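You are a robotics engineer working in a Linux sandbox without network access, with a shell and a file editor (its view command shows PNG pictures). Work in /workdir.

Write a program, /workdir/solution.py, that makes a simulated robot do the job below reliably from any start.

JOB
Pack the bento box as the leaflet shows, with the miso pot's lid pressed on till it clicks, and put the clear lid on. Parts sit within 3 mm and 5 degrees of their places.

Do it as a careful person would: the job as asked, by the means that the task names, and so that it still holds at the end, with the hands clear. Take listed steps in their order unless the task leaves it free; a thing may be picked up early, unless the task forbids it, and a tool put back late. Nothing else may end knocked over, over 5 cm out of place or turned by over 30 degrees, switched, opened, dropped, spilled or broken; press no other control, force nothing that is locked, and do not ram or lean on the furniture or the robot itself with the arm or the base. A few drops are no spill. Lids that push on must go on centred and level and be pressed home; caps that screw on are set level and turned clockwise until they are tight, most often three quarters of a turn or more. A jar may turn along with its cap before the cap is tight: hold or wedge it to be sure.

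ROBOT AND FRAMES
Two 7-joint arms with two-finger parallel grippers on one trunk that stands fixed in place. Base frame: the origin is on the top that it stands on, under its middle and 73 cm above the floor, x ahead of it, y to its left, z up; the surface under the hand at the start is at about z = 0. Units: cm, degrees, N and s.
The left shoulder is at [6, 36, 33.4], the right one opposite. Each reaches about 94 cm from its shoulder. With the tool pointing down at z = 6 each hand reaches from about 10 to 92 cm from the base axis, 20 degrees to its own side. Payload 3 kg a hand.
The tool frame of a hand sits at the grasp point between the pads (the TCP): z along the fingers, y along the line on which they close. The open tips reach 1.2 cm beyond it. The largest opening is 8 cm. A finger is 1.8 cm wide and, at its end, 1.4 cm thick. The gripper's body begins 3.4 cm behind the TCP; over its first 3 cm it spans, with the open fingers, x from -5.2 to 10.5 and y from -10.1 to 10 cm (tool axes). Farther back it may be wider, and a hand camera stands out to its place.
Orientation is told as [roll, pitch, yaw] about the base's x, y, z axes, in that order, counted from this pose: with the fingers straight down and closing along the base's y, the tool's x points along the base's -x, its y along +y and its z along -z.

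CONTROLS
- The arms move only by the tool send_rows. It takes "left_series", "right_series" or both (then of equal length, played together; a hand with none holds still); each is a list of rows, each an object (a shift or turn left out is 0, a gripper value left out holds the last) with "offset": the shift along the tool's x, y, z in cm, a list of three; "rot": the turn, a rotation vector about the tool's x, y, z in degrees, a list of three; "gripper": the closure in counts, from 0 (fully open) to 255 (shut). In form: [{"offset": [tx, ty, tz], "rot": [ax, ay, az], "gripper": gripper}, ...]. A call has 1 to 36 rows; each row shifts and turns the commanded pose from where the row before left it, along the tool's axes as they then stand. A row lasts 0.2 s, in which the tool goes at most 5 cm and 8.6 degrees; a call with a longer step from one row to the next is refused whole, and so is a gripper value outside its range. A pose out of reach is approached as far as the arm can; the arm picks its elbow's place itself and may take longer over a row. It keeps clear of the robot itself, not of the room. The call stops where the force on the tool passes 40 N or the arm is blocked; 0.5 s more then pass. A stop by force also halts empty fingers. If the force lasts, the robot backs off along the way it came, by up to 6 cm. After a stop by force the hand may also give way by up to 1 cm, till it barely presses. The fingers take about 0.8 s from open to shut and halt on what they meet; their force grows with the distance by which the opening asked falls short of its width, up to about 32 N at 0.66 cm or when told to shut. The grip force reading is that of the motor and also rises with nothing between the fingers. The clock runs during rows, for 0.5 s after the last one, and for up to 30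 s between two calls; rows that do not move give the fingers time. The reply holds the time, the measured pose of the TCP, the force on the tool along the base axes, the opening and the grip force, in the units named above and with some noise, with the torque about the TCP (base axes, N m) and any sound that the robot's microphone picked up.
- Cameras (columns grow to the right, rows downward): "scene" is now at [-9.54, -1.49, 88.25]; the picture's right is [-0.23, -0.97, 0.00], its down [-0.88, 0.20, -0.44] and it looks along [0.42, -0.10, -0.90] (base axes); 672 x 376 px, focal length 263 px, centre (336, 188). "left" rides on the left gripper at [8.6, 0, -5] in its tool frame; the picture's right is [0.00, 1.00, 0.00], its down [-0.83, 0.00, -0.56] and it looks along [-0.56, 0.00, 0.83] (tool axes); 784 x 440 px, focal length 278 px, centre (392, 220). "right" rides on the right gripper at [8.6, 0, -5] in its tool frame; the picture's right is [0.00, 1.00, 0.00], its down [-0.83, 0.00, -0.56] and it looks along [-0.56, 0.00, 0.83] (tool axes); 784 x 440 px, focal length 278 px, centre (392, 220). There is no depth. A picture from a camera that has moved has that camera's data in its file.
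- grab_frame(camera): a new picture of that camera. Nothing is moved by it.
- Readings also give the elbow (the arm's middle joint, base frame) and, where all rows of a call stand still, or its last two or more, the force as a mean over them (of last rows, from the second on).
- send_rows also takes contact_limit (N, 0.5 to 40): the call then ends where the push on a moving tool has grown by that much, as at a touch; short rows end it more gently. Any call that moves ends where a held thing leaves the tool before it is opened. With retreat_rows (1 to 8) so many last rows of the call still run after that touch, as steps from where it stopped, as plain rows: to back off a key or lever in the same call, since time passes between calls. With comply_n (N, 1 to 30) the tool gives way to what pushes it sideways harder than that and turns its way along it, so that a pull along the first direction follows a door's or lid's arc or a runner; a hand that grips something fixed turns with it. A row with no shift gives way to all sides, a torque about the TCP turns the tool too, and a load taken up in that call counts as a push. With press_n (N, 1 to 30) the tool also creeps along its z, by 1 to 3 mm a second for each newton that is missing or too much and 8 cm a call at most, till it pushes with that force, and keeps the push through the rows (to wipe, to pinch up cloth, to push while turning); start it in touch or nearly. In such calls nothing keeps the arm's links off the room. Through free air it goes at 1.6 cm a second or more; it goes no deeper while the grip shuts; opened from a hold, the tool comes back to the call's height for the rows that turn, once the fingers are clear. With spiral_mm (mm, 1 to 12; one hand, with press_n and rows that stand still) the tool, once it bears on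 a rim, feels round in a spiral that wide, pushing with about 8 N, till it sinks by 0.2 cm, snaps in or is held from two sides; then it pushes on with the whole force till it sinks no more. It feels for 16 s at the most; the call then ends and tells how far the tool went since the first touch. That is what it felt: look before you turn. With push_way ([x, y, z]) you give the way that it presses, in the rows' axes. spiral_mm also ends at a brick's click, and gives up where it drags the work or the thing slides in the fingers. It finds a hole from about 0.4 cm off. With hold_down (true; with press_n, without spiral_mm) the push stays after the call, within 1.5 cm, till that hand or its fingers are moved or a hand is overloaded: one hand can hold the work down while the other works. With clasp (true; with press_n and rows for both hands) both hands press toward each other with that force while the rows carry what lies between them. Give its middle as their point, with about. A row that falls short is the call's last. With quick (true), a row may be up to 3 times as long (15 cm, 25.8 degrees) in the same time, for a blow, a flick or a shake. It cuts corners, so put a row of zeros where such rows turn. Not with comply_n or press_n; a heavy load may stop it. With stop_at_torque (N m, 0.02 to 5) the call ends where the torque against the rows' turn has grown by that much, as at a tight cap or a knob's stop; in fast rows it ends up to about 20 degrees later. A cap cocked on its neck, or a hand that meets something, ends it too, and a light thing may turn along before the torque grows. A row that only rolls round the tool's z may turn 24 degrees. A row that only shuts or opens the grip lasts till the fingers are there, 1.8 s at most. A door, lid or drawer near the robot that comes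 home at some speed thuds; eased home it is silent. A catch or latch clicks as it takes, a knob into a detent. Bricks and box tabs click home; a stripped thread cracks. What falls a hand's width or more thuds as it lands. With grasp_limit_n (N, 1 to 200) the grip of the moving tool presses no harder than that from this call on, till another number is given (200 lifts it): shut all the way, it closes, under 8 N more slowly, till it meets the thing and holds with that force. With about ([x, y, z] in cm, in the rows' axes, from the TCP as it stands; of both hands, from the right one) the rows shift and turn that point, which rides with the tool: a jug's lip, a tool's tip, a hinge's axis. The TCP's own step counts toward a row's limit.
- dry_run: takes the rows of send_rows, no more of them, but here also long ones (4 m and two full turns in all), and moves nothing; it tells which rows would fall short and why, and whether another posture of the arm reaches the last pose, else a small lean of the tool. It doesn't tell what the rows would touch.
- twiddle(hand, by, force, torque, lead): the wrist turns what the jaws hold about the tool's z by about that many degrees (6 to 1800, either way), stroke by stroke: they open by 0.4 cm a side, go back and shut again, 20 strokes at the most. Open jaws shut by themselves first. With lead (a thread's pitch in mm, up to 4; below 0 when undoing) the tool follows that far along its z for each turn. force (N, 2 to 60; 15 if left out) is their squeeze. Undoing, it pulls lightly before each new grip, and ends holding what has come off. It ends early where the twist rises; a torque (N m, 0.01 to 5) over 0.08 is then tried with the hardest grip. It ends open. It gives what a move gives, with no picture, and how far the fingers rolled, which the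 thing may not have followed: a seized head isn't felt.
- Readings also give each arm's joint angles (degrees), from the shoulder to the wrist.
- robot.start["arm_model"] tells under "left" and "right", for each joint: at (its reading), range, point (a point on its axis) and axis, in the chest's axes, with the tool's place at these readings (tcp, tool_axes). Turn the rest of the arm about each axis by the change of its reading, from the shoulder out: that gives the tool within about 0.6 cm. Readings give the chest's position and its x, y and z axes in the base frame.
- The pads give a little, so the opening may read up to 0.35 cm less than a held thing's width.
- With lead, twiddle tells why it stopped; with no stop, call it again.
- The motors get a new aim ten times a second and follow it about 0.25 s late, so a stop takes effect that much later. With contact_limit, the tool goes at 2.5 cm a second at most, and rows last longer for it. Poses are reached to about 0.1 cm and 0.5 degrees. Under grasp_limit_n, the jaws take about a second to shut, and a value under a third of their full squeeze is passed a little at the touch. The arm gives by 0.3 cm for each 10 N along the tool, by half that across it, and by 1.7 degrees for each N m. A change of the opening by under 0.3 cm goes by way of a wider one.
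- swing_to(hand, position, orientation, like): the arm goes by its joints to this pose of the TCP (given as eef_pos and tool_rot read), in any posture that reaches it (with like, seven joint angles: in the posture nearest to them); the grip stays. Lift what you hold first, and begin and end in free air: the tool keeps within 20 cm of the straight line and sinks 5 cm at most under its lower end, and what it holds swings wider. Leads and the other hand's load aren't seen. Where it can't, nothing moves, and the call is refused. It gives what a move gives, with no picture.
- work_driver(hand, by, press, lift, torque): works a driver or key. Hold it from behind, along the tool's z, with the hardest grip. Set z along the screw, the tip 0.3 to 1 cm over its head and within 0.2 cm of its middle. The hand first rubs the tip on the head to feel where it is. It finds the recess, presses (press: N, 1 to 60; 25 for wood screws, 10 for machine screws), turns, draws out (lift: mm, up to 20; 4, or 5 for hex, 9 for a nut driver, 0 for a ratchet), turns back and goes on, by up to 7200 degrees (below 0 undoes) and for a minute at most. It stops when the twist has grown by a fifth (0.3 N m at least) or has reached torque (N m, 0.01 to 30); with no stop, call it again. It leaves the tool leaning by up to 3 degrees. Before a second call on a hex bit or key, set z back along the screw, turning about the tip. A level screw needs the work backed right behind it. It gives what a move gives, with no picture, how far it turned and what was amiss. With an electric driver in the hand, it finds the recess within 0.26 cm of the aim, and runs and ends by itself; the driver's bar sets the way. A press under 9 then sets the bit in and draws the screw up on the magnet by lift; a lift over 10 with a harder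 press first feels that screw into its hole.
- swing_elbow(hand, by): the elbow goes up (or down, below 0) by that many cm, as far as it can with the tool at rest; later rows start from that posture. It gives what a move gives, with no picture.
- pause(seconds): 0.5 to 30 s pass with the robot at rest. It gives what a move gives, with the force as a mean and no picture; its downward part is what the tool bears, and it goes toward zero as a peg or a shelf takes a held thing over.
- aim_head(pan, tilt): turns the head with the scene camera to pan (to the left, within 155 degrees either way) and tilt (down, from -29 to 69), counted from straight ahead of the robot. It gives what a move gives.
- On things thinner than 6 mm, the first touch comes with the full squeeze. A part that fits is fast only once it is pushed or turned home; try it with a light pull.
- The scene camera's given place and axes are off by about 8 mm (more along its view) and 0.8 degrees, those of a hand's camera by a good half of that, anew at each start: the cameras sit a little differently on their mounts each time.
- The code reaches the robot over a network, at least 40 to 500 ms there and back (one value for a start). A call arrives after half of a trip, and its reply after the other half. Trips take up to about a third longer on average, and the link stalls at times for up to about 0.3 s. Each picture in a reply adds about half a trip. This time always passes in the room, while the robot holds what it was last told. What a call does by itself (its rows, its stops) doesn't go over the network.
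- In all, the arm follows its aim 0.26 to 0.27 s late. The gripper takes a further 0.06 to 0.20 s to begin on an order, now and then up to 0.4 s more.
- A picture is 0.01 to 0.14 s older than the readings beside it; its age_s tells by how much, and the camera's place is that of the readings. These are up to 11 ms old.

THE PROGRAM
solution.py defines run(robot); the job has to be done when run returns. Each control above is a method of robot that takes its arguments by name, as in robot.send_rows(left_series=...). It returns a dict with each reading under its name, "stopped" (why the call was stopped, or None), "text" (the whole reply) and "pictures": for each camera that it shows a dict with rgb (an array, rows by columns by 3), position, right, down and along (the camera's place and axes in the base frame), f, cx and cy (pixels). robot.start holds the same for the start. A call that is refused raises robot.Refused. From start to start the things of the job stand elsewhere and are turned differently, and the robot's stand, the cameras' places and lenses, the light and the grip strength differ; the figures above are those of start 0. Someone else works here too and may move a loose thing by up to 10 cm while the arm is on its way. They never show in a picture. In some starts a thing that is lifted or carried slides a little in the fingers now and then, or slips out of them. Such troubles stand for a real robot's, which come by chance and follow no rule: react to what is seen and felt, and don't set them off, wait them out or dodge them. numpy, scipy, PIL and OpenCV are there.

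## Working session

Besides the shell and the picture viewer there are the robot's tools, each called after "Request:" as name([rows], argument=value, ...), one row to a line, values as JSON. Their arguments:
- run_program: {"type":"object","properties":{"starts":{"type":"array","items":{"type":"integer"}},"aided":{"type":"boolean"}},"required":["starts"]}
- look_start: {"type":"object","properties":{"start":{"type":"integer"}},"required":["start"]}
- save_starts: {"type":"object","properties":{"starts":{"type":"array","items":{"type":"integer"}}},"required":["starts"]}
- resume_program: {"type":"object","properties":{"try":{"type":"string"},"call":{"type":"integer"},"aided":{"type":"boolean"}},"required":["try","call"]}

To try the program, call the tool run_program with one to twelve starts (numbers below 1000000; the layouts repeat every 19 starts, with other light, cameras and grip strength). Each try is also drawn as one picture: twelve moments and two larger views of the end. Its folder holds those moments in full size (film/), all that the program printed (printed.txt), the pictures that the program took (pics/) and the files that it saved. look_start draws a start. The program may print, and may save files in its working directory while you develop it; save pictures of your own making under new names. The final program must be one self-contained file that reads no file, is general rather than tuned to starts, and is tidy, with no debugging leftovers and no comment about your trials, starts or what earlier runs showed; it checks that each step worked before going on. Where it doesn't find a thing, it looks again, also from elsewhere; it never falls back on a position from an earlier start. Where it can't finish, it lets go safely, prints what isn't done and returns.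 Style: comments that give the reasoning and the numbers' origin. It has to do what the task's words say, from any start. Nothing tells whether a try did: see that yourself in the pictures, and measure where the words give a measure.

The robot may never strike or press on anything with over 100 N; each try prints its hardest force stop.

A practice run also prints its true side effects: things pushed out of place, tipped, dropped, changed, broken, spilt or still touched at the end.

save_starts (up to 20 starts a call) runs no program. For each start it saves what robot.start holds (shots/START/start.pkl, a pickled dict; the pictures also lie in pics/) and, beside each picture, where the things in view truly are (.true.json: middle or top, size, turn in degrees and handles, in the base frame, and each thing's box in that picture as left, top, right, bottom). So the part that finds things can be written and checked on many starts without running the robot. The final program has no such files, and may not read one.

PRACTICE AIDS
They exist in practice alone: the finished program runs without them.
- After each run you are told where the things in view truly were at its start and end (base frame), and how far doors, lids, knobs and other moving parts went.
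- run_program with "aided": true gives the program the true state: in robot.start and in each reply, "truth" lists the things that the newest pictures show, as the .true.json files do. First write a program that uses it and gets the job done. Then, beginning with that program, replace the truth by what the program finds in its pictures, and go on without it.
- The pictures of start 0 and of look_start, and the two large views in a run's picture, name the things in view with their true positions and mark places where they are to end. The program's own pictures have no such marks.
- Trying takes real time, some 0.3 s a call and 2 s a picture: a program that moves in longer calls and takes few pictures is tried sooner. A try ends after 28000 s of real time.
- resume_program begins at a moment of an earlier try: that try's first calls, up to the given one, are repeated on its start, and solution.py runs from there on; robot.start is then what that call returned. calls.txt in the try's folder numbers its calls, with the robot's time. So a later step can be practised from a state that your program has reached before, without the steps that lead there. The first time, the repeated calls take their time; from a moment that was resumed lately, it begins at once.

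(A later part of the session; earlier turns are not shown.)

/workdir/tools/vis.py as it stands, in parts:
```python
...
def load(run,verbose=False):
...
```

```bash
cd /workdir && cat src/25_dev.py; sed -n 1,300p src/30_job.py
```

```text
import pickle,sys,traceback
np.set_printoptions(suppress=True,precision=2,linewidth=250)
NOTES=open('notes.txt','w',buffering=1)
def note(*a): print(*[('%.2f'%x if isinstance(x,float) else x) for x in a if x is not None],file=NOTES)
class Dev:
    def __init__(s): s.log=[];s.T=None;s.tag=None;s.calls=0;s.clock=0
    def wrap(s,robot):
        class R:
            Refused=robot.Refused;start=robot.start
            def __getattr__(_,n):
                def call(**k):
                    s.calls+=1;r=getattr(robot,n)(**k);s.clock=r.get('clock',s.clock)
                    if n=='grab_frame':
                        s.T=r.get('truth');f=sys._getframe(1);P=f.f_locals['self'];a=P.arm
                        names=[x.name for x in traceback.extract_stack()[-6:-1] if x.name not in('look','look_from','look_down_on','<listcomp>','mark')]
                        s.log.append(dict(tag=s.tag or names[-1],side=a.side,truth=s.T or [],at=a.at,opening=a.opening,mount=P.mounts.get(a.side),box=P.box,call=s.calls,colour=P.colours.get(a.side),things=[(t.part.name,t.pose.copy()) for t in P.things]));s.tag=None
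                        pickle.dump(s.log,open('log.pkl','wb'));note('   [pic %d call %d t %.0f %s]'%(len(s.log)-1,s.calls,s.clock,s.log[-1]['tag']))
                    elif 'heard' in r.get('text','') or 'sound' in r.get('text','') or r.get('stopped'): note('   <%d>'%s.calls,s.extra(r))
                    return r
                return call
        return R()
    def extra(s,a):
        t=a['text'] if isinstance(a,dict) else a.text
        return ' | '.join(l[:110].replace('; the commanded pose is now the measured one','') for l in t.split('\n') if not l.startswith(('left','right','chest','head','clock','truth')))
    def true(s,part,near):
        c=[t for t in s.T or [] if t['name']==part.name]
        if not c: return None,None
        t=min(c,key=lambda t:apart(t['centre'],near));return np.array([*t['centre'][:2],t['foot_top_z'][0],t['yaw']],float),t
    def error(s,part,pose):
        p,t=s.true(part,pose)
        if p is None: return None
        e=pose-p;e[3]=wrap(e[3],part.period) if part.period else 0
        return 'err %s'%e+(' tilt %d'%t['tilt'] if t['tilt']>1 else '')
    def slide(s,arm,part,held):
        p,t=s.true(part,arm.at)
        if p is None: return None
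        e=relative(arm.at[:4],p)-held;e[3]=wrap(e[3],part.period) if part.period else 0
        return 'slide %s tilt %d'%(e,t['tilt'])
    def result(s,part,pose,place):
        p,t=s.true(part,pose);b,_=s.true(BOX,pose)
        if p is None or b is None: return None
        b[3]=-90+wrap(b[3]+90,180);e=relative(b,p)-place;e[3]=wrap(e[3],part.period) if part.period else 0
        return '%s tilt %d top %.1f'%(e,t['tilt'],t['foot_top_z'][1])
    def mark(s,P,tag): s.tag=tag;P.look()
DEV=Dev()


# ------------------------------------------------------------------ gripping

# tool: the tool's pose; width: of the thing between the fingers; opening: before closing.
Grip = namedtuple('Grip', 'arm tool width opening')
HOVER = 4.6   # the last look is taken from this far above a grip
DIVIDERS = (LONG_DIVIDER, SHORT_DIVIDER)


def clearance(tool, opening, obstacles):
    """Least distance between the hand and the obstacles' points, or the board's level."""
    axes, blocks = tool_axes(*tool[3:]), hand_blocks(opening)
    lowest = tool[2] + np.minimum(blocks[:3, 0] * axes[2], blocks[:3, 1] * axes[2]).sum(1).min()
    points = (obstacles[np.hypot(*(obstacles[:, :2] - tool[:2]).T) < 15] - tool[:3]) @ axes
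    points[:, 1] = np.abs(points[:, 1])
    beyond = np.maximum(blocks[:, None, 0] - points, points - blocks[:, None, 1])
    gaps = np.linalg.norm(np.maximum(beyond, 0), axis=2) + np.minimum(beyond.max(2), 0)
    return min(gaps.min(initial=9.0), lowest - BOARD)


def base_gap(arm, tool):
    """How far the hand's body is from the axis of the other arm's base; it needs about 10 cm."""
    corners = np.array([[x, side * high[1], high[2]] for low, high in hand_blocks(0)[:3]
                        for x in (low[0], high[0]) for side in np.linspace(-1, 1, 5)])
    points = corners @ tool_axes(*tool[3:]).T + tool[:3]
    return np.hypot(*(points[:, :2] - arm.other_shoulder[:2]).T).min()


def wall_points(part, pose, inset=0.0):
    """Points all over a thing's sides."""
    a, b, height = np.array(part.size) - [2 * inset, 2 * inset, 0]
    if part is CLEAR_LID:
        height = 1.3
    if part.period == 180:
        corners = np.array([[a, b], [-a, b], [-a, -b], [a, -b], [a, b]]) / 2
        edge = np.vstack([np.linspace(p, q, int(apart(p, q) / 0.6) + 2)
                          for p, q in zip(corners, corners[1:])])
    else:
        edge = heading(np.arange(0, 360, 15)).T * a / 2
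    return placed(pose, np.vstack([np.c_[edge, np.full(len(edge), z)] for z in np.arange(height, 0, -1.0)]))


def covers(part, pose, point, margin=0.0):
    """Whether a point lies within a thing's outline, seen from above."""
    x, y = relative(pose, np.r_[point[:2], 0, 0])[:2]
    if part.period != 180:
        return np.hypot(x, y) < part.size[0] / 2 + margin
    return abs(x) < part.size[0] / 2 + margin and abs(y) < part.size[1] / 2 + margin


def tool_to_put(goal, held, like):
    """The tool's pose, near `like`, that brings a thing held at `held` (in its frame) to `goal`."""
    tool = np.append(compose(goal, relative(held, np.zeros(4))), like[4])
    tool[3] = like[3] + wrap(tool[3] - like[3])
    return tool


# ------------------------------------------------------------------ the table

# Places from which the hand's camera looks down to search the table; the first
# three take in all of it, the others look past what the fingers may have hidden.
STATIONS = [(38, -5, 40), (40, -33, 34), (31, 20, 34),
            (46, 8, 34), (38, 28, 30), (46, -18, 32), (28, -32, 32), (22, 8, 30), (48, -40, 36)]
# Things that are easily told go first; a doubtful one can't then be taken to lie on them.
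SEARCH_ORDER = (CLEAR_LID, POT_LID, GREEN_CUP, ORANGE_CUP, OMELETTE, SUSHI, RICE, POT,
                LONG_DIVIDER, SHORT_DIVIDER, TOMATO, MEATBALL)
SURE = 0.4    # likeness times the outline's support, above which a thing counts as seen


class Table:
    """What is where, as seen by the hands' cameras."""

    def __init__(self, robot):
        self.robot = robot
        self.arms = {side: Arm(robot, side) for side in ('right', 'left')}
        self.mounts, self.colours = {}, {}
        self.arm = None      # the one at work; the other waits out of its way
        self.box = None
        self.things = []

    def look(self):
        side = self.arm.side
        picture = self.robot.grab_frame(camera=side)['pictures'][side]
        view = View(picture, self.mounts.get(side, np.zeros(6)), self.arm.opening)
        self.colours[side] = table_colour(view, self.colours.get(side))
        if self.colours[side] is None:
            raise Trouble('the table is not to be seen')
        view.balance(self.colours[side])
        return view

    def look_from(self, x, y, z, yaw=0.0, pitch=CAMERA_DOWN):
        """Looks with the camera there, or as near to that as the arm gets with ease."""
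        arm = self.arm
        tool = tool_for_camera(x, y, z, yaw, pitch)
        tool[3] = arm.yaw_for(tool, yaw)
        outward = heading(arm.azimuth(tool)) * (1 if apart(tool, arm.shoulder) < 50 else -1)
        for _ in range(30):
            if arm.ease(tool) > 1.5 and base_gap(arm, tool) > 12:
                break
            tool[:2] += outward if arm.ease(tool) <= 1.5 else heading(bearing(tool[:2] - arm.other_shoulder[:2]))
        arm.travel(tool, opening=8)
        return self.look()

    def look_down_on(self, place, z=22.0):
        """Looks straight down on a place, with as little turning of the hand as will do."""
        arm = self.arm

        def awkwardness(option):
            tool = tool_for_camera(*place[:2], z, *option)
            return (abs(option[0] - arm.aim[3]) + 60 * max(0, 3 - arm.ease(tool))
                    + 60 * max(0, 12 - base_gap(arm, tool)) + 20 * max(0, tool[0] - 48))
        yaws = [arm.aim[3], 0.0, 45.0 * arm.sign, 90.0 * arm.sign, 135.0 * arm.sign]
        return self.look_from(*place[:2], z, *min(((yaw, 24.0) for yaw in yaws), key=awkwardness))

    def use(self, arm):
        if arm is self.arm:
            return
        for other in self.arms.values():
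            if other is not arm:
                other.park()
        self.arm = arm
        if self.box is None:
            # The hand starts above the leaflet, which stands 26 cm high.
            arm.move(raised(arm.aim, max(arm.aim[2], 34)))
        elif arm.side not in self.mounts:
            self.calibrate()

    def calibrate(self):
        """Finds how the camera really sits on the hand: it may be off by up to 1 cm.

        Shifted views tell the camera's turn, turned views its shift.
        """
        s = self.arm.sign
        for _ in range(3):
            views = [self.look_from(self.box[0] + dx, self.box[1] + dy, *rest) for dx, dy, *rest in (
                (3, 14 * s, 27), (3, -14 * s, 27), (-6, 0, 20, 0, 0),
                (0, -11 * s, 19, 90 * s, 0), (9, 0, 20, 180 * s, 0))]
            mount, box, agreement = calibrate(views, self.box)
            note('calibrated', self.arm.side, mount, box, agreement)  # DEV
            if agreement > 0.45:
                self.mounts[self.arm.side], self.box = mount, box
                return
            # The pictures disagree if the box was moved between them.
            self.find_box()
        raise Trouble('the box does not keep still enough to set the camera by')

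    def foot_height(self, view, part, pose):
        """What a thing stands on: the box's floor, the rack, the board or the table."""
        if part in (BOX, CLEAR_LID):
            return 0.0
        if covers(BOX, self.box, pose):
            return FLOOR
        if part in DIVIDERS:
            return RACK
        around = view.project(pose[:3] * [1, 1, 0] + ring(*np.add(part.size[:2], 1.6), BOARD))[None]
        board, table = (view.sample(view.paint(paint), around).sum() for paint in ('board', 'table'))
        return BOARD if board > table else 0.0

    @staticmethod
    def measure(view, part, pose, reach=0.6):
        """Fits a thing that is near `pose`. Gives its pose, and how sure it is to be there."""
        pose, support = fit([view], LOOKS[part].bodies, pose,
                            (0, 1, 3) if part.period == 180 else (0, 1), reach)
        if part is SUSHI:
            turn = filling_turn(view, pose)
            if turn is None:
                return pose, 0.0
            pose[3] += wrap(turn - pose[3])
        return pose, support * min(likeness(view, part, pose), 1)

    def candidates(self, view, part, middle, radius):
        """(sureness, pose) of all that looks like `part` near a place, the surest first."""
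        level = {BOX: 0, CLEAR_LID: 0, LONG_DIVIDER: RACK, SHORT_DIVIDER: RACK}.get(part, BOARD / 2)
        found = []
        for pose in matches(view, part, middle, radius, level):
            foot = self.foot_height(view, part, pose)
            ray = pose[:3] + [0, 0, part.size[2] * 0.7] - view.position
            pose[:3] += ray * (foot - level) / ray[2]
            pose, sureness = self.measure(view, part, pose)
            found.append((sureness, pose))
        return sorted(found, key=lambda entry: -entry[0])

    def taken(self, part, pose, but=None):
        """Whether this place is known to hold another thing."""
        return any(covers(thing.part, thing.pose, pose, 0.5) or covers(part, pose, thing.pose)
                   for thing in self.things if thing is not but)

    def find_box(self):
        for station in STATIONS:
            view = self.look_from(*station)
            for sureness, pose in self.candidates(view, BOX, view.position, 22)[:1]:
                if sureness > 0.6:
                    self.set_box(pose)
                    return
        raise Trouble('the box is not to be found')

    def set_box(self, pose):
        """The box is the same both ways round; its x axis is taken to point to the right."""
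        pose[3] = -90 + wrap(pose[3] + 90, 180)
        for thing in self.things:
            if thing.place is not None:
                thing.pose = compose(pose, relative(self.box, thing.pose))
        self.box = pose

    def survey(self):
        self.use(self.arms['right'])
        self.find_box()
        self.calibrate()
        wanted = [part for part, _ in LEAFLET]
        views = [self.look_from(*station) for station in STATIONS[:2]]
        for station in STATIONS[2:]:
            views.append(self.look_from(*station))
            for part in SEARCH_ORDER:
                found = [entry for view in views if part in wanted
                         for entry in self.candidates(view, part, view.position, 0.75 * view.position[2])]
                for sureness, pose in sorted(found, key=lambda entry: -entry[0]):
                    if (part in wanted and sureness > SURE and not self.taken(part, pose)
                            and not covers(BOX, self.box, pose, 1.0)):
                        self.things.append(Thing(part, pose))
                        wanted.remove(part)
                        note('found', part.name, pose, sureness, DEV.error(part, pose))  # DEV
            if not wanted:
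                return
            views = []
        raise Trouble('not found: ' + ', '.join(part.name for part in wanted))

    def see_box(self, view):
        """Measures the box again. Tells whether the picture showed it well."""
        pose, support = fit([view], LOOKS[BOX].bodies, self.box, reach=0.5)
        if support < 0.6:
            for sureness, found in self.candidates(view, BOX, self.box, 13)[:1]:
                pose, support = found, sureness
        note('   box', pose - self.box, support, DEV.error(BOX, pose))  # DEV
        if support >= 0.6:
            self.set_box(pose)
        return support >= 0.6

    def see(self, view, thing, radius=13.0):
        """Measures a thing again, where it was or else near by. Tells whether it was seen."""
        part = thing.part
        pose, sureness = self.measure(view, part, thing.pose)
        if sureness < SURE + 0.15 and radius:
            others = [entry for entry in self.candidates(view, part, thing.pose, radius)
                      if not self.taken(part, entry[1], thing)]
            if others and others[0][0] > sureness + 0.1:
                sureness, pose = others[0]
        note('   see', part.name, pose, '%.2f' % sureness, DEV.error(part, pose))  # DEV
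        if sureness > SURE:
            pose[3] = thing.pose[3] + (wrap(pose[3] - thing.pose[3], part.period) if part.period else 0)
            thing.pose = pose
        return sureness > SURE

    def find(self, thing):
        """Looks for a thing that is not where it was: from above that place, then all over."""
        view = self.look_down_on(thing.pose, 27)
        self.see_box(view)
        if self.see(view, thing, 20):
            return
        for station in STATIONS:
            view = self.look_from(*station)
            thing.pose[:2] = view.position[:2]
            if self.see(view, thing, 0.75 * view.position[2]):
                return
        raise Trouble(f'the {thing.part.name} is not to be found')

    def obstacles(self, but):
        return np.vstack([wall_points(BOX, self.box), wall_points(BOX, self.box, 0.4)]
                         + [wall_points(thing.part, thing.pose) for thing in self.things if thing is not but])

    def free_spots(self, thing):
        """Poses on the board or table, with room all round, where a thing can be set down."""
        view = self.look_from(32, 18, 30, self.arm.sign * 45.0)
        xs, ys = np.arange(12, 48, 0.25), np.arange(-30, 40, 0.25)
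        spots = []
        for paint, z in (('board', BOARD), ('table', 0.0)):
            bare = cv2.blur(view.from_above(view.paint(paint) * view.clear, xs, ys, z), (3, 3)) > 0.5
            room = cv2.distanceTransform(np.pad(bare, 1).astype(np.uint8), cv2.DIST_L2, 5)[1:-1, 1:-1] * 0.25
            spots += [np.array([xs[i], ys[j], z, self.box[3]])
                      for i, j in np.argwhere(room[::6, ::6] > 3.6) * 6]
        return spots


# ------------------------------------------------------------------ the job

class Packer(Table):

    def grips(self, arm, thing, pitches):
        """Ways for this arm to grip a thing from above, clear of all else."""
        part, pose = thing.part, thing.pose
        obstacles = self.obstacles(thing)
        tight = covers(BOX, self.box, pose)
        if part is CLEAR_LID:
            turns = {turn: (6.0, 1.2)[turn % 180 == 0] for turn in (0, 90, 180, 270)}
        elif part.period == 180:
            turns = {turn: part.size[turn % 180 == 0] for turn in (0, 90, 180, 270)}
        else:
            turns = {turn: part.size[1] for turn in range(0, 360, 15)}
        # In the box there may be room only for a shallower, narrower grip.
        sizes = [(bite, spare) for bite in np.arange(part.bite, 0.24, -0.15)[:9 if tight else 1]
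                 for spare in ((2.0,) if part is CLEAR_LID else (1.4, 0.8, 0.45))]
        for pitch, (turn, width) in product(pitches, turns.items()):
```

```bash
cd /workdir && sed -n 300,600p src/30_job.py; cat build.sh
```

```text
        for pitch, (turn, width) in product(pitches, turns.items()):
            for bite, spare in sizes if width < 7 else []:
                height = part.size[2] - bite + TIP * np.cos(np.radians(pitch))
                tool = np.append(compose(pose, np.array([0, 0, height, turn])), pitch)
                tool[:2] += heading(tool[3]) * 0.8 * np.sin(np.radians(pitch))
                tool[3] = arm.yaw_for(tool, tool[3])
                if min(arm.ease(tool), arm.ease(raised(tool, TRAVEL + 1)), base_gap(arm, tool) - 9.5) < 0:
                    break
                if clearance(tool, width + spare, obstacles) > (0.02 if tight else 0.15):
                    yield Grip(arm, tool, width, width + spare)
                    break

    def puts(self, grip, thing, goal):
        """Poses of the tool that set the thing at `goal`, the fingers closing across the box."""
        part, held = thing.part, relative(grip.tool[:4], thing.pose)
        if part.period == 0:
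            yaws = [goal[3] + held[3], goal[3] + held[3] + 180]
        elif part is CLEAR_LID or part in DIVIDERS or abs(wrap(held[3], 180)) < 1:
            yaws = [goal[3], goal[3] + 180][:360 // part.period]
        else:
            yaws = []
        if part is OMELETTE and yaws:
            yaws = [thing.pose[3] + wrap(goal[3] - thing.pose[3], 180)]
        for yaw in yaws:
            tool = tool_to_put(np.append(goal[:3], yaw), held, grip.tool)
            tool[3] = grip.arm.yaw_for(tool, tool[3])
            yield tool

    def effort(self, grip, put):
        """How awkward a grip and its put are; infinite if out of reach."""
        arm, tool = grip.arm, grip.tool
        ease = min(arm.ease(pose) for pose in (tool, put, raised(put, max(put[2], TRAVEL + 1))))
        if ease < 0:
            return np.inf
        cost = (60 * (arm.side == 'left') + 2 * abs(tool[4]) - 30 * (grip.opening - grip.width)
                + 60 * max(0, 2 - ease) + 30 * max(0, 11.5 - base_gap(arm, tool))
                + 0.2 * abs(put[3] - tool[3]) + 0.2 * abs(put[3] - 90 * arm.sign))
        # Beyond the box stands the leaflet: there the hand's long side is kept
        # parallel to it, and the camera toward the robot.
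        if tool[0] > self.box[0] + 10 and abs(tool[1] - self.box[1]) < 24 and tool[2] < 3:
            cost += 1.5 * abs(wrap(tool[3]))
        return cost

    def choose(self, options):
        """The easiest of the (grip, put) options that the robot confirms to be in reach."""
        ranked = sorted(((self.effort(*option), k) for k, option in enumerate(options)))
        for cost, k in ranked[:20]:
            grip, put = options[k]
            if cost < np.inf:
                arm = grip.arm
                self.use(arm)
                if arm.can_follow(*arm.route(arm.aim, grip.tool), *arm.route(grip.tool, put)):
                    return grip, put
                note('   no', arm.side, grip.tool, put, base_gap(arm, grip.tool))  # DEV
        return None

    def plan(self, thing, goal):
        """A grip, where to bring it, and whether that is the goal or a stop on the way."""
        part = thing.part
        pitches = (0, 15, 25, 33, 40) if part is CLEAR_LID else (0,)
        choice = self.choose([(grip, put) for arm in self.arms.values()
                              for grip in self.grips(arm, thing, pitches)
                              for put in self.puts(grip, thing, goal)])
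        if choice:
            return *choice, True
        # No upright hand gets both ends. It is fetched with a leaning one, and set
        # down, square to the box, at a spot that both hands reach upright.
        spots = sorted(self.free_spots(thing), key=lambda spot: apart(spot, thing.pose) + 3 * sum(
            max(0, 3 - arm.ease(np.r_[spot[:2], TRAVEL + 1, 90 * arm.sign, 0])) * 10 for arm in self.arms.values()))
        obstacles, options = self.obstacles(thing), []
        for arm in self.arms.values():
            for grip in self.grips(arm, thing, (0, -10, -18, -25, -31, 15, 30, 40)):
                held = relative(grip.tool[:4], thing.pose)
                for spot in spots[:12:3]:
                    put = tool_to_put(spot if part.period else np.append(spot[:3], thing.pose[3]), held, grip.tool)
                    put[3] = arm.yaw_for(put, put[3])
                    if clearance(put, grip.opening, obstacles) > 0.3:
                        options.append((grip, put))
                        break
        choice = self.choose(options)
        if not choice:
            raise Trouble(f'the {part.name} is out of reach')
        return *choice, False

    def take(self, thing, grip):
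        """Grips a thing. Gives its pose in the tool's frame, or None if it has to be planned anew."""
        arm, part, before = self.arm, thing.part, thing.pose.copy()
        large = part.size[0] > 10
        if large:
            # Its ends are seen only from higher up.
            if not self.see(self.look_from(thing.pose[0] + 2, thing.pose[1], 24), thing):
                self.find(thing)
            if apart(thing.pose, before) > 1.0:
                return None
        tool = tool_to_put(thing.pose, relative(grip.tool[:4], before), grip.tool)
        arm.travel(raised(tool, max(tool[2] + HOVER, 7.2)), opening=grip.opening)
        view = self.look()
        if large:
            pose, support = fit([view], LOOKS[part].bodies, thing.pose, reach=0.3)
            note('   hover', relative(thing.pose, pose), support)  # DEV
            if support < 0.3 or abs(relative(thing.pose, pose)[1]) > 0.3:
                self.find(thing)
                return None
        else:
            if not self.see(view, thing):
                self.find(thing)
                return None
            if apart(thing.pose, before) > 0.7 or abs(thing.pose[3] - before[3]) > 10:
                return None
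            tool = tool_to_put(thing.pose, relative(grip.tool[:4], before), grip.tool)
        if not (arm.feel_to(raised(tool, tool[2] + part.bite + 0.5))
                and arm.trim(raised(tool, tool[2] + part.bite + 0.5), within=0.15) and arm.feel_to(tool)):
            note('   TOUCH', arm.at - tool, DEV.extra(arm))  # DEV
            arm.move(raised(arm.aim, TRAVEL))
            self.find(thing)
            return None
        arm.shut(part.force)
        note('   shut', arm.at - tool, arm.opening, DEV.mark(self, 'grip'))  # DEV
        if not -0.45 < arm.opening - grip.width < 0.25 or arm.opening < 0.15:
            arm.open_to(grip.opening)
            arm.move(raised(arm.aim, TRAVEL))
            self.find(thing)
            return None
        # The fingers have centred and squared it; along them it is where it was seen.
        held = relative(arm.at[:4], thing.pose)
        held[1] = 0
        if part.period == 180:
            held[3] -= wrap(held[3], 90)
        return held

    def bring(self, thing, place):
        """One attempt to bring a thing to its place in the box. Tells whether it was put there."""
        part = thing.part
        grip, put, direct = self.plan(thing, compose(self.box, place))
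        note('BRING', part.name, thing.pose, grip.arm.side, grip.tool, '%.2f' % grip.opening, 'put', put, direct, self.arm.joints[2])  # DEV
        planned = relative(self.box, compose(put[:4], relative(grip.tool[:4], thing.pose)))
        held = self.take(thing, grip)
        if held is None:
            return False
        arm, thing.place = self.arm, None
        height = max(TRAVEL, RIM + 1.5 - held[2])
        way = arm.route(arm.aim, raised(tool_to_put(compose(self.box, planned), held, put), height), height)
        arrived = arm.move(*way, step=3.0)
        if arm.opening < grip.width - 0.6 or 'left the tool' in arm.text:
            note('   LOST', arm.at, arm.opening, DEV.extra(arm))  # DEV
            thing.pose[:2] = arm.at[:2]
            self.find(thing)
            return False
        view = self.look()
        note('   carried', arrived, arm.opening, DEV.slide(arm, part, held))  # DEV
        if direct:
            pose, support = fit([view], LOOKS[BOX].bodies, self.box, reach=0.4)
            note('   box at carry', pose - self.box, support, DEV.error(BOX, pose))  # DEV
            if support < 0.5 or apart(pose, self.box) > 0.2 or abs(pose[3] - self.box[3]) > 0.6:
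                above = tool_for_camera(*self.box[:2] + heading(arm.aim[3]) * -4, 26, arm.aim[3], 15)
                arm.travel(above)
                self.see_box(self.look())
                arm.travel(raised(tool_to_put(compose(self.box, planned), held, put), height))
        goal = compose(self.box, planned)
        tool = tool_to_put(goal, held, put)
        if not direct:
            self.set_down(tool, 0.05, grip)
        elif part in DIVIDERS:
            self.slot_in(thing, tool, held, grip)
        elif part is POT_LID:
            self.cap(view, thing, tool, held, grip)
        elif part is CLEAR_LID:
            self.cover(thing, tool, held, grip)
        else:
            self.set_down(tool, part.drop, grip)
        thing.pose = goal
        return direct

    def set_down(self, tool, drop, grip):
        arm = self.arm
        tool = raised(tool, tool[2] + drop)
        near = raised(tool, tool[2] + 0.5)
        down = arm.feel_to(near) and arm.trim(near, within=0.07) and arm.feel_to(tool, step=0.25)
        note('   down', down, arm.at - tool, DEV.extra(arm))  # DEV
        arm.open_to(arm.opening + (0.45 if grip.width > 4 else 0.8))
        arm.move(raised(arm.aim, TRAVEL), step=2.0)

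    def slot_in(self, thing, tool, held, grip):
        arm = self.arm
        foot = tool[2] - FLOOR
        arm.feel_to(raised(tool, foot + RIM + 0.4))
        arm.trim(raised(tool, foot + RIM + 0.4), within=0.035)
        arm.rest()
        note('   above', arm.at - tool, arm.force, arm.torque, DEV.mark(self, 'slot'))  # DEV
        for z in (4.55, 4.3, 4.05, 3.8, 3.3):
            arm.move(raised(arm.aim, foot + z), step=0.2)
            arm.rest()
            note('   probe', z, arm.at - tool, arm.force, arm.torque)  # DEV
        lowest = tool[2] if thing.part is LONG_DIVIDER else FLOOR + 3.8 + TIP + 0.15
        down = arm.feel_to(raised(tool, lowest), 4)
        note('   down', down, arm.at - tool, DEV.extra(arm))  # DEV
        arm.open_to(1.2)
        arm.move(raised(arm.aim, 8), step=2.0)
        arm.shut(200)
        down = arm.feel_to(raised(tool, FLOOR + 3.8 + TIP - 0.5), 4, 0.3)
        note('   pressed', down, arm.at[2] - TIP, DEV.extra(arm))  # DEV
        arm.move(raised(arm.aim, TRAVEL), step=2.0)

    def cap(self, view, thing, tool, held, grip):
        arm = self.arm
        pot = next(other for other in self.things if other.part is POT)
        self.see(view, pot, 0)
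        tool = tool_to_put(np.r_[pot.pose[:2], FLOOR + 2.6, tool[3] + held[3]], held, tool)
        arm.feel_to(raised(tool, tool[2] + 0.4))
        arm.trim(raised(tool, tool[2] + 0.4), within=0.04)
        note('   above', arm.at - tool, DEV.mark(self, 'cap'))  # DEV
        for z in (0, -0.2, -0.4, -0.6, -0.8, -1.0, -1.2, -1.4):
            arm.move(raised(arm.aim, tool[2] + z), step=0.2)
            text = DEV.extra(arm)
            arm.rest()
            note('   probe', z, arm.at - tool, arm.force, arm.torque, arm.opening, text, DEV.extra(arm))  # DEV
            if arm.force[2] > 22:
                break
        note(DEV.mark(self, 'capped'))  # DEV
        arm.open_to(arm.opening + 0.8)
        arm.move(raised(arm.aim, TRAVEL), step=2.0)
        arm.shut(200)
        for limit in (3, 25):
            down = arm.feel_to(raised(tool, 3.5), limit, 0.3)
            note('   pressed', down, arm.at[2] - TIP, DEV.extra(arm))  # DEV
        arm.move(raised(arm.aim, TRAVEL), step=2.0)

    def cover(self, thing, tool, held, grip):
        arm = self.arm
        foot = -held[2]
        arm.feel_to(raised(tool, foot + RIM + 0.5))
        arm.trim(raised(tool, foot + RIM + 0.5), within=0.05)
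        note('   above', arm.at - tool, DEV.mark(self, 'cover'))  # DEV
        for z in (4.6, 4.3, 4.0, 3.7, 3.4, 3.1):
            arm.move(raised(arm.aim, foot + z), step=0.2)
            text = DEV.extra(arm)
            arm.rest()
            note('   probe', z, arm.at[2] - foot, arm.force, arm.torque, text, DEV.extra(arm))  # DEV
            if arm.force[2] > 15:
                break
        note(DEV.mark(self, 'covered'))  # DEV
        arm.open_to(grip.opening)
        arm.move(raised(arm.aim, 14), step=2.0)

    def pack_one(self, part, place):
        waiting = [thing for thing in self.things if thing.part is part and thing.place is None]
        thing = min(waiting, key=lambda thing: apart(thing.pose, self.box))
        for _ in range(6):
            if not self.bring(thing, place):
                continue
            thing.place = place
            view = self.look_down_on(thing.pose, 22 if part.size[0] < 10 else 26)
            before = self.box
            if not self.see_box(view):
                note('   BOX NOT SEEN')  # DEV
            seen = self.see(view, thing, 0)
            note('RESULT', part.name, seen, relative(self.box, thing.pose) - place, 'true', DEV.result(part, thing.pose, place))  # DEV
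            self.arm.lift_elbow()
            return
        raise Trouble(f'the {part.name} could not be packed')

    def pack(self):
        self.survey()
        for part, place in LEAFLET:
            self.pack_one(part, np.array(place, float))
        for arm in self.arms.values():
            arm.park()


def run(robot):
    robot = DEV.wrap(robot)  # DEV
    try:
        Packer(robot).pack()
    except Trouble as trouble:
        print('Not done:', trouble)
#!/bin/bash
cd /workdir
if [ "$1" = final ]; then cat src/00_head.py src/10_arm.py src/20_vision.py src/30_job.py | grep -v '# DEV$' > solution.py
else cat src/00_head.py src/10_arm.py src/20_vision.py src/25_dev.py src/30_job.py $1 > solution.py; fi
(cd /tmp && python3 -c "import runpy;runpy.run_path('/workdir/solution.py')"); python3 -m pyflakes solution.py 2>/dev/null | head
```

```bash
cd /workdir && ls runs/ && wc runs/015_start1/notes.txt runs/015_start15/notes.txt && cat runs/015_start15/notes.txt | cut -c1-200 && head -130 runs/015_start1/notes.txt | cut -c1-220
```

```text
002_start3
003_start0
004_start0
005_start0
006_start0
007_start0
008_start0
009_start17
010_start10
011_start2
012_start3
013_start10
013_start13
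013_start15
013_start17
014_start15
014_start3
015_start1
015_start15
  320  4709 24107 runs/015_start1/notes.txt
   38   284  1460 runs/015_start15/notes.txt
  358  4993 25567 total
   [pic 0 call 4 t 6 find_box]
   [pic 1 call 6 t 10 find_box]
   [pic 2 call 8 t 15 find_box]
   [pic 3 call 10 t 19 find_box]
   [pic 4 call 12 t 22 find_box]
   [pic 5 call 14 t 27 find_box]
   [pic 6 call 16 t 30 find_box]
   [pic 7 call 18 t 35 find_box]
   [pic 8 call 20 t 38 calibrate]
   [pic 9 call 22 t 42 calibrate]
   [pic 10 call 24 t 44 calibrate]
   [pic 11 call 26 t 48 calibrate]
   [pic 12 call 28 t 52 calibrate]
calibrated right [-0.14 -0.38  0.63 -0.21 -0.15 -0.89] [34.16  2.73  0.   -2.12] 0.17
   [pic 13 call 30 t 59 find_box]
   [pic 14 call 32 t 63 find_box]
   [pic 15 call 34 t 68 find_box]
   [pic 16 call 36 t 72 find_box]
   [pic 17 call 38 t 74 calibrate]
   [pic 18 call 40 t 78 calibrate]
   [pic 19 call 42 t 80 calibrate]
   [pic 20 call 44 t 84 calibrate]
   [pic 21 call 46 t 88 calibrate]
calibrated right [-0.32 -0.49  0.96 -0.34  0.39 -0.65] [28.24 -3.24  0.   -1.94] 0.21
   [pic 22 call 48 t 95 find_box]
   [pic 23 call 50 t 99 find_box]
   [pic 24 call 52 t 105 find_box]
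   [pic 25 call 54 t 108 find_box]
   [pic 26 call 56 t 111 calibrate]
   [pic 27 call 58 t 114 calibrate]
   [pic 28 call 60 t 117 calibrate]
   [pic 29 call 62 t 121 calibrate]
   [pic 30 call 64 t 125 calibrate]
calibrated right [-0.3  -0.49  1.03 -0.4   0.24 -0.57] [28.22 -3.21  0.   -2.08] 0.19
   [pic 31 call 66 t 132 find_box]
   [pic 32 call 68 t 136 find_box]
   [pic 33 call 70 t 141 find_box]
   [pic 34 call 72 t 145 find_box]
   [pic 0 call 4 t 7 find_box]
   [pic 1 call 6 t 10 calibrate]
   [pic 2 call 8 t 13 calibrate]
   [pic 3 call 10 t 16 calibrate]
   [pic 4 call 12 t 20 calibrate]
   [pic 5 call 14 t 24 calibrate]
calibrated right [-0.24  0.27 -0.25 -0.49 -0.14 -0.23] [ 28.39  -3.97   0.   -86.41] 0.81
   [pic 6 call 16 t 31 survey]
   [pic 7 call 18 t 34 survey]
   [pic 8 call 20 t 39 survey]
found bento lid [ 27.54 -36.05   0.   -97.51] 0.88 err [-0.06 -0.15  0.   -0.51]
found pot lid [ 47.92 -15.74   0.   -90.  ] 1.00
found green side cup [ 45.92   9.94   0.   -90.  ] 1.00 err [-0.08 -0.16  0.    0.  ]
found orange side cup [ 47.23  -0.2    0.   -90.  ] 1.00 err [-0.07 -0.2   0.    0.  ]
found omelette slice [ 25.59  16.24   0.8  -88.01] 0.94 err [-0.11 -0.16  0.   -0.01]
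found omelette slice [ 25.38  22.74   0.8  -88.69] 0.79 err [-0.12 -0.16  0.   -0.69]
found sushi roll [ 18.3   15.94   0.8  -88.97] 0.86 err [-0.1  -0.16  0.   -0.97]
found sushi roll [ 18.12  22.44   0.8  -86.81] 0.80 err [-0.08 -0.16  0.    1.19]
found rice roll [ 33.58  23.06   0.8  -87.9 ] 1.00 err [-0.12 -0.14  0.    0.1 ]
found rice roll [ 33.82  16.54   0.8  -88.22] 1.00 err [-0.08 -0.16  0.   -0.22]
found rice roll [ 33.34  29.54   0.8  -88.76] 0.96 err [-0.06 -0.16  0.   -0.76]
found miso pot [ 46.83  -9.62   0.   -90.  ] 1.00 err [-0.07 -0.12  0.    0.  ]
found long divider [ 48.73 -35.68   1.   -86.79] 0.45 err [-0.07 -0.18  0.    0.21]
found short divider [ 45.29 -35.83   1.   -85.97] 0.51 err [ 0.09 -0.13  0.    1.03]
found cherry tomato [ 17.88  29.13   0.8  -90.  ] 0.93 err [-0.02 -0.17  0.    0.  ]
found meatball [ 25.15  29.47   0.8  -90.  ] 0.91 err [-0.05 -0.13  0.    0.  ]
BRING long divider [ 48.73 -35.68   1.   -86.79] right [ 48.73 -35.68   4.3   93.21   0.  ] 1.80 put [28.39 -3.97  3.8  93.59  0.  ] True 20.80
   [pic 9 call 23 t 56 take]
   see long divider [ 48.76 -35.62   1.   -86.87] 0.42 err [-0.04 -0.12  0.    0.13]
   [pic 10 call 25 t 61 take]
   hover [ 0.3  -0.01  0.   -0.07] 0.90
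   [pic 11 call 30 t 68 grip]
   shut [ 0.02 -0.04 -0.04  0.37  0.4 ] 0.33
   [pic 12 call 32 t 72 bring]
   carried True 0.38 slide [ 0.16 -0.01 -0.12  0.4 ] tilt 1
   box at carry [ 0.03  0.04  0.   -0.15] 0.91 err [-0.09 -0.13  0.   -0.56]
   [pic 13 call 38 t 79 slot]
   above [-0.07  0.1   4.61 -0.09 -0.1 ] [-0.06  0.02 -0.49] [ 0.01 -0.01  0.01]
   probe 4.55 [-0.08  0.12  4.15  0.01 -0.3 ] [-0.05 -0.02  0.58] [0.09 0.   0.04]
   probe 4.30 [-0.05  0.12  3.98  0.01 -0.8 ] [0.   0.39 3.03] [ 0.39  0.04 -0.02]
   probe 4.05 [-0.02  0.15  3.74  0.01 -0.9 ] [ 1.2  -0.38  3.88] [ 0.43 -0.02  0.05]
   probe 3.80 [-0.03  0.22  3.51  0.01 -0.8 ] [ 0.59 -1.03  3.49] [0.41 0.05 0.04]
   probe 3.30 [-0.07  0.21  3.03  0.01 -0.7 ] [ 1.05 -0.8   3.29] [ 0.31 -0.02  0.04]
   <49> stopped in row 4 (right hand): the force on the tool changed by as much as was asked; the commanded pose now l
   down False [-0.06  0.12  2.14  0.11 -0.3 ] stopped in row 4 (right hand): the force on the tool changed by as much as was asked; the commanded pose now l
   <53> stopped in row 2 (right hand): the force on the tool changed by as much as was asked; the commanded pose now l
   pressed False 6.61 stopped in row 2 (right hand): the force on the tool changed by as much as was asked; the commanded pose now l
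   [pic 14 call 56 t 102 pack_one]
   box [-0.04  0.06  0.   -0.21] 0.98 err [-0.05 -0.11  0.    0.38]
   see long divider [ 28.1   -1.94   0.5  -86.06] 0.11 err [-0.2   1.56  0.   -0.06] tilt 11
RESULT long divider False [0. 0. 0. 0.] true [-0.3  -0.08  0.    1.  ] tilt 11 top 8.6
BRING short divider [ 45.29 -35.83   1.   -85.97] right [ 45.29 -35.83   4.3   94.03   0.  ] 1.80 put [28.35 -3.91  3.8   3.38  0.  ] True 34.10
   [pic 15 call 59 t 107 take]
   see short divider [ 45.03 -35.81   1.   -86.51] 0.40 err [-0.07 -0.11  0.    0.49]
   [pic 16 call 61 t 109 find]
   box [0. 0. 0. 0.] 0.00 err [-0.05 -0.11  0.    0.38]
   see short divider [ 45.05 -35.79   1.   -86.83] 0.27 err [-0.05 -0.09  0.    0.17]
   [pic 17 call 63 t 113 find]
   see short divider [ 45.16 -36.01   1.   -85.98] 0.55 err [ 0.06 -0.31  0.    1.02]
   [pic 18 call 65 t 118 take]
   hover [-0.25 -0.1   0.   -0.6 ] 0.89
   [pic 19 call 70 t 125 grip]
   shut [-0.05 -0.03  0.04 -0.12 -0.1 ] 0.31
   [pic 20 call 72 t 130 bring]
   carried True 0.31 slide [ 0.34  0.02 -0.39 -0.1 ] tilt 1
   box at carry [-0.02 -0.02  0.   -0.03] 0.91 err [-0.07 -0.13  0.    0.35]
   <73> stopped in row 2 (right hand): the force on the tool changed by as much as was asked; the commanded pose now l
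   <74> stopped in row 2 (right hand): the force on the tool changed by as much as was asked; the commanded pose now l
   [pic 21 call 76 t 134 slot]
   above [-0.01  0.08  5.45 -0.18  0.  ] [-0.2  -0.28  0.21] [0.07 0.01 0.  ]
   probe 4.55 [ 0.09  0.09  4.89 -0.18 -0.2 ] [-0.86 -5.59 20.38] [0.27 0.05 0.01]
   probe 4.30 [ 0.13  0.13  4.2   0.12 -0.5 ] [-4.25 -6.79 36.62] [ 0.39 -0.06 -0.03]
   <81> stops so far: 1, the hardest at 42 N | stopped in row 2 (right hand): the force on the tool passed its limit at 42 N (the readings are from after the
   probe 4.05 [ 0.21  0.16  4.15  0.12 -0.3 ] [-0.37 -0.62  3.3 ] [0.4  0.01 0.  ]
   probe 3.80 [ 0.26  0.26  4.07  0.12 -0.5 ] [-2.88 -5.96 27.95] [0.56 0.22 0.  ]
   <85> stops so far: 2, the hardest at 47 N | stopped in row 4 (right hand): the force on the tool passed its limit at 47 N (the readings are from after the
   probe 3.30 [ 0.33  0.28  4.13  0.22 -0.5 ] [-0.01 -1.39  3.73] [0.45 0.04 0.05]
   <87> stops so far: 2, the hardest at 47 N | stopped in row 2 (right hand): the force on the tool changed by as much as was asked; the commanded pose now l
   down False [ 0.34  0.27  4.1   0.02 -0.6 ] stops so far: 2, the hardest at 47 N | stopped in row 2 (right hand): the force on the tool changed by as much as was asked; the commanded pose now l
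   <91> stops so far: 2, the hardest at 47 N | stopped in row 2 (right hand): the force on the tool changed by as much as was asked; the commanded pose now l
   pressed False 6.93 stops so far: 2, the hardest at 47 N | stopped in row 2 (right hand): the force on the tool changed by as much as was asked; the commanded pose now l
   [pic 22 call 94 t 159 pack_one]
   box [0.08 0.21 0.   0.17] 0.93 err [-0.07 -0.2   0.   -0.45]
   see short divider [  27.99   -3.52    0.5  -175.46] 0.03 err [-1.11  0.08 -3.7   0.54] tilt 11
RESULT short divider False [   0.    0.    0. -180.] true [0.14 0.59 3.7  0.  ] tilt 11 top 8.6
BRING rice roll [ 33.82  16.54   0.8  -88.22] right [33.82 16.54  4.1  91.78  0.  ] 6.40 put [32.33  6.16  3.8  93.55  0.  ] True 20.40
   [pic 23 call 97 t 164 take]
   see rice roll [ 33.87  16.52   0.8  -88.51] 0.90 err [-0.03 -0.18  0.   -0.51]
   [pic 24 call 101 t 170 grip]
   shut [ 0.01 -0.06  0.03  0.01  0.1 ] 4.95
   [pic 25 call 103 t 172 bring]
   carried True 4.95 slide [ 0.21 -0.04 -0.03  0.4 ] tilt 1
   box at carry [0.02 0.05 0.   0.23] 0.88 err [-0.05 -0.14  0.   -0.22]
   <104> stops so far: 2, the hardest at 47 N | stopped in row 5 (right hand): the force on the tool changed by as much as was asked; the commanded pose now l
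   down False [-0.13  0.02  3.8   0.05  0.5 ] stops so far: 2, the hardest at 47 N | stopped in row 5 (right hand): the force on the tool changed by as much as was asked; the commanded pose now l
   [pic 26 call 108 t 179 pack_one]
   box [ 0.06 -0.    0.    0.06] 0.95 err [-0.02 -0.2   0.   -0.39]
   see rice roll [ 32.12   6.17   0.5  -87.4 ] 0.58 err [-0.08 -0.13  0.    0.6 ]
RESULT rice roll True [-0.02 -0.25  0.   -1.01] true [ 0.08 -0.13  0.   -2.  ] tilt 0 top 3.5
BRING rice roll [ 33.58  23.06   0.8  -87.9 ] right [33.58 23.06  4.1  92.1   0.  ] 6.40 put [32.6   2.57  3.8  93.61  0.  ] True 28.10
   [pic 27 call 111 t 181 take]
   see rice roll [ 33.6   23.03   0.8  -88.27] 0.89 err [-0.1  -0.17  0.   -0.27]
   [pic 28 call 116 t 189 grip]
   shut [-0.07  0.   -0.13  0.17 -0.1 ] 4.99
   [pic 29 call 118 t 192 bring]
   carried True 4.99 slide [ 0.21 -0.01 -0.01 -0.3 ] tilt 0
   box at carry [-0.04  0.15  0.    0.47] 0.78 err [-0.05 -0.05  0.    0.08]
   <119> stops so far: 2, the hardest at 47 N | stopped in row 11 (right hand): the force on the tool changed by as much as was asked; the commanded pose now 
   down False [0.16 0.   0.58 0.09 0.2 ] stops so far: 2, the hardest at 47 N | stopped in row 11 (right hand): the force on the tool changed by as much as was asked; the commanded pose now 
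   [pic 30 call 123 t 200 pack_one]
   box [-0.02  0.03  0.    0.03] 0.94 err [-0.04 -0.17  0.   -0.36]
   see rice roll [ 32.67   2.63   0.5  -86.89] 0.69 err [-0.03 -0.07  0.   -0.89]
RESULT rice roll True [-0.03  0.1   0.   -0.53] true [0.11 0.12 0.   0.  ] tilt 0 top 3.5
BRING rice roll [ 33.34  29.54   0.8  -88.76] right [33.34 29.54  4.1  91.24  0.  ] 6.40 put [32.8  -0.99  3.8  93.64  0.  ] True 31.10
   [pic 31 call 126 t 203 take]
   see rice roll [ 33.34  29.55   0.8  -88.18] 0.92 err [-0.06 -0.15  0.   -0.18]
   [pic 32 call 130 t 209 grip]
   shut [0.11 0.07 0.02 0.08 0.1 ] 4.93
   [pic 33 call 132 t 214 bring]
   carried True 4.93 slide [ 0.19  0.01 -0.02  0.4 ] tilt 0
   box at carry [-0.03  0.02  0.    0.12] 0.80 err [-0.07 -0.16  0.   -0.24]
   down True [0.01 0.02 0.07 0.06 0.3 ] stops so far: 2, the hardest at 47 N
   [pic 34 call 138 t 223 pack_one]
   box [ 0.01 -0.19  0.   -0.32] 0.90 err [-0.03 -0.16  0.    0.32]
   see rice roll [ 32.76  -1.01   0.5  -86.52] 0.64 err [-0.04 -0.11  0.   -0.52]
RESULT rice roll True [-0.2  -0.05  0.    0.16] true [-0.17 -0.06  0.    1.  ] tilt 0 top 3.5
BRING omelette slice [ 25.59  16.24   0.8  -88.01] right [25.59 16.24  3.65 91.99  0.  ] 6.20 put [23.5   4.17  3.35 93.32  0.  ] True 35.80
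   [pic 35 call 141 t 225 take]
   see omelette slice [ 25.65  16.25   0.8  -87.81] 0.81 err [-0.05 -0.15  0.    0.19]
   [pic 36 call 146 t 233 grip]
```

```bash
cd /workdir && cat tools/vis.py; cat tools/runlog.py; python3 -c "
import pickle,numpy as np
L=pickle.load(open('runs/015_start15/log.pkl','rb'))
for i in (0,1,7,8): print(i,[ (t['centre'],t['yaw']) for t in L[i]['truth'] if t['name']=='bento box'],L[i]['box'],L[i]['colour'])
"; ls runs/015_start15/ runs/015_start15/pics | head -20
```

```text
import sys,time;sys.path.insert(0,'/workdir/tools')
for f in ('00_head','10_arm','20_vision'): exec(open(f'/workdir/src/{f}.py').read())
from runlog import *;from mont import mont
np.set_printoptions(suppress=True,precision=2,linewidth=200)
PARTS={p.name:p for p in LOOKS}
def tpose(t):
    p=PARTS[t['name']];y=t['yaw']
    if p.period==180: y=-90+wrap(y+90,180)
    return np.array([*t['centre'][:2],t['foot_top_z'][0],y],float)
def load(run,verbose=False):
    L=runlog(run);tab={};M={}
    for l in L:
        v=View(picture(l['file']),np.zeros(6),l['opening']);tab[l['side']]=table_colour(v,tab.get(l['side']));v.balance(tab[l['side']]);l['view']=v
    for side in tab:
        C=[l for l in L if l['side']==side and l['tag']=='calib'][:5]
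        box=[tpose(t) for t in C[0]['truth'] if t['name']=='bento box'][0]
        t0=time.time();m,b,q=calibrate([l['view'] for l in C],box)
        if verbose: print(run,side,'mount',m,'box err',b-box,'q %.2f'%q,'t %.1f'%(time.time()-t0),tab[side])
        for l in L:
            if l['side']==side: l['view'].remount(m);l['box']=b
    return L
def show(v,items,crop=None,scale=1):
    im=np.clip(v.rgb*200*(0.6+0.4*v.clear[...,None]),0,255).astype(np.uint8)[:,:,::-1]
    im=cv2.resize(im,None,fx=scale,fy=scale,interpolation=cv2.INTER_CUBIC)
    for part,pose in items:
        for paint,body in LOOKS[part].bodies:
            P,_=outline(v,pose,body)
            for u in (v.project(posed(pose,P))+.5)*scale-.5: cv2.circle(im,tuple(np.round(u).astype(int)),0,(0,255,255),-1)
        e=find_edges(v,pose,LOOKS[part].bodies,0.15)
        for u in (e.pixels+.5)*scale-.5: cv2.circle(im,tuple(np.round(u).astype(int)),0,(255,0,255),-1)
    if crop is not None:
        u=((v.project(crop[0][:3]+[0,0,1.3])+.5)*scale).astype(int);h=crop[1]
        im=cv2.copyMakeBorder(im,h,h,h,h,0)[u[1]:u[1]+2*h,u[0]:u[0]+2*h]
    return im[::-1,::-1].copy()
RUNS=('012','013_start15','013_start13','013_start17','013_start10')
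def joined(first,second):
    A=load(first);B=load(second);out=[]
    for side in ('right',):
        C=[l for l in A if l['side']==side and l['tag']=='calib'];box=[tpose(t) for t in C[0]['truth'] if t['name']=='bento box'][0]
        m,b,q=calibrate([l['view'] for l in C],box)
        for l in A+B:
            if l['side']==side and l['tag']!='early': l['view'].remount(m);l['box']=b;out.append(l)
    return out
import pickle,glob,json,cv2,numpy as np
def runlog(run):
    d=sorted(glob.glob(f"/workdir/runs/{run}*"))[0]
    L=pickle.load(open(d+'/log.pkl','rb'))
    F=[f for f in sorted(glob.glob(d+'/pics/*.png')) if '/000_' not in f and 'scene' not in f]
    for l,f in zip(L,F): l['file']=f
    return L
def picture(f):
    d=json.load(open(f.replace('.png','.json')))
    d={k:(np.array(v,float) if isinstance(v,list) else v) for k,v in d.items()}
    d['rgb']=cv2.imread(f)[:,:,::-1].copy()
    return d
0 [([31.4, -0.4, 2.4], -92.0)] None None
1 [([31.4, -0.4, 2.4], -92.0)] None [124.225624 126.30644  110.50074 ]
7 [([31.4, -0.4, 2.4], -92.0)] None [121.88963  123.931335 108.42285 ]
8 [([31.4, -0.4, 2.4], -92.0)] [34.681578    2.78231602  0.         -2.72226592] [130.22958 132.41098 115.84137]
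runs/015_start15/:
calls.txt
film
film.png
log.pkl
notes.txt
pics
printed.txt
solution.py

runs/015_start15/pics:
000_left.json
000_left.png
000_right.json
000_right.png
000_scene.json
000_scene.png
005_right.json
005_right.png
007_right.json
```

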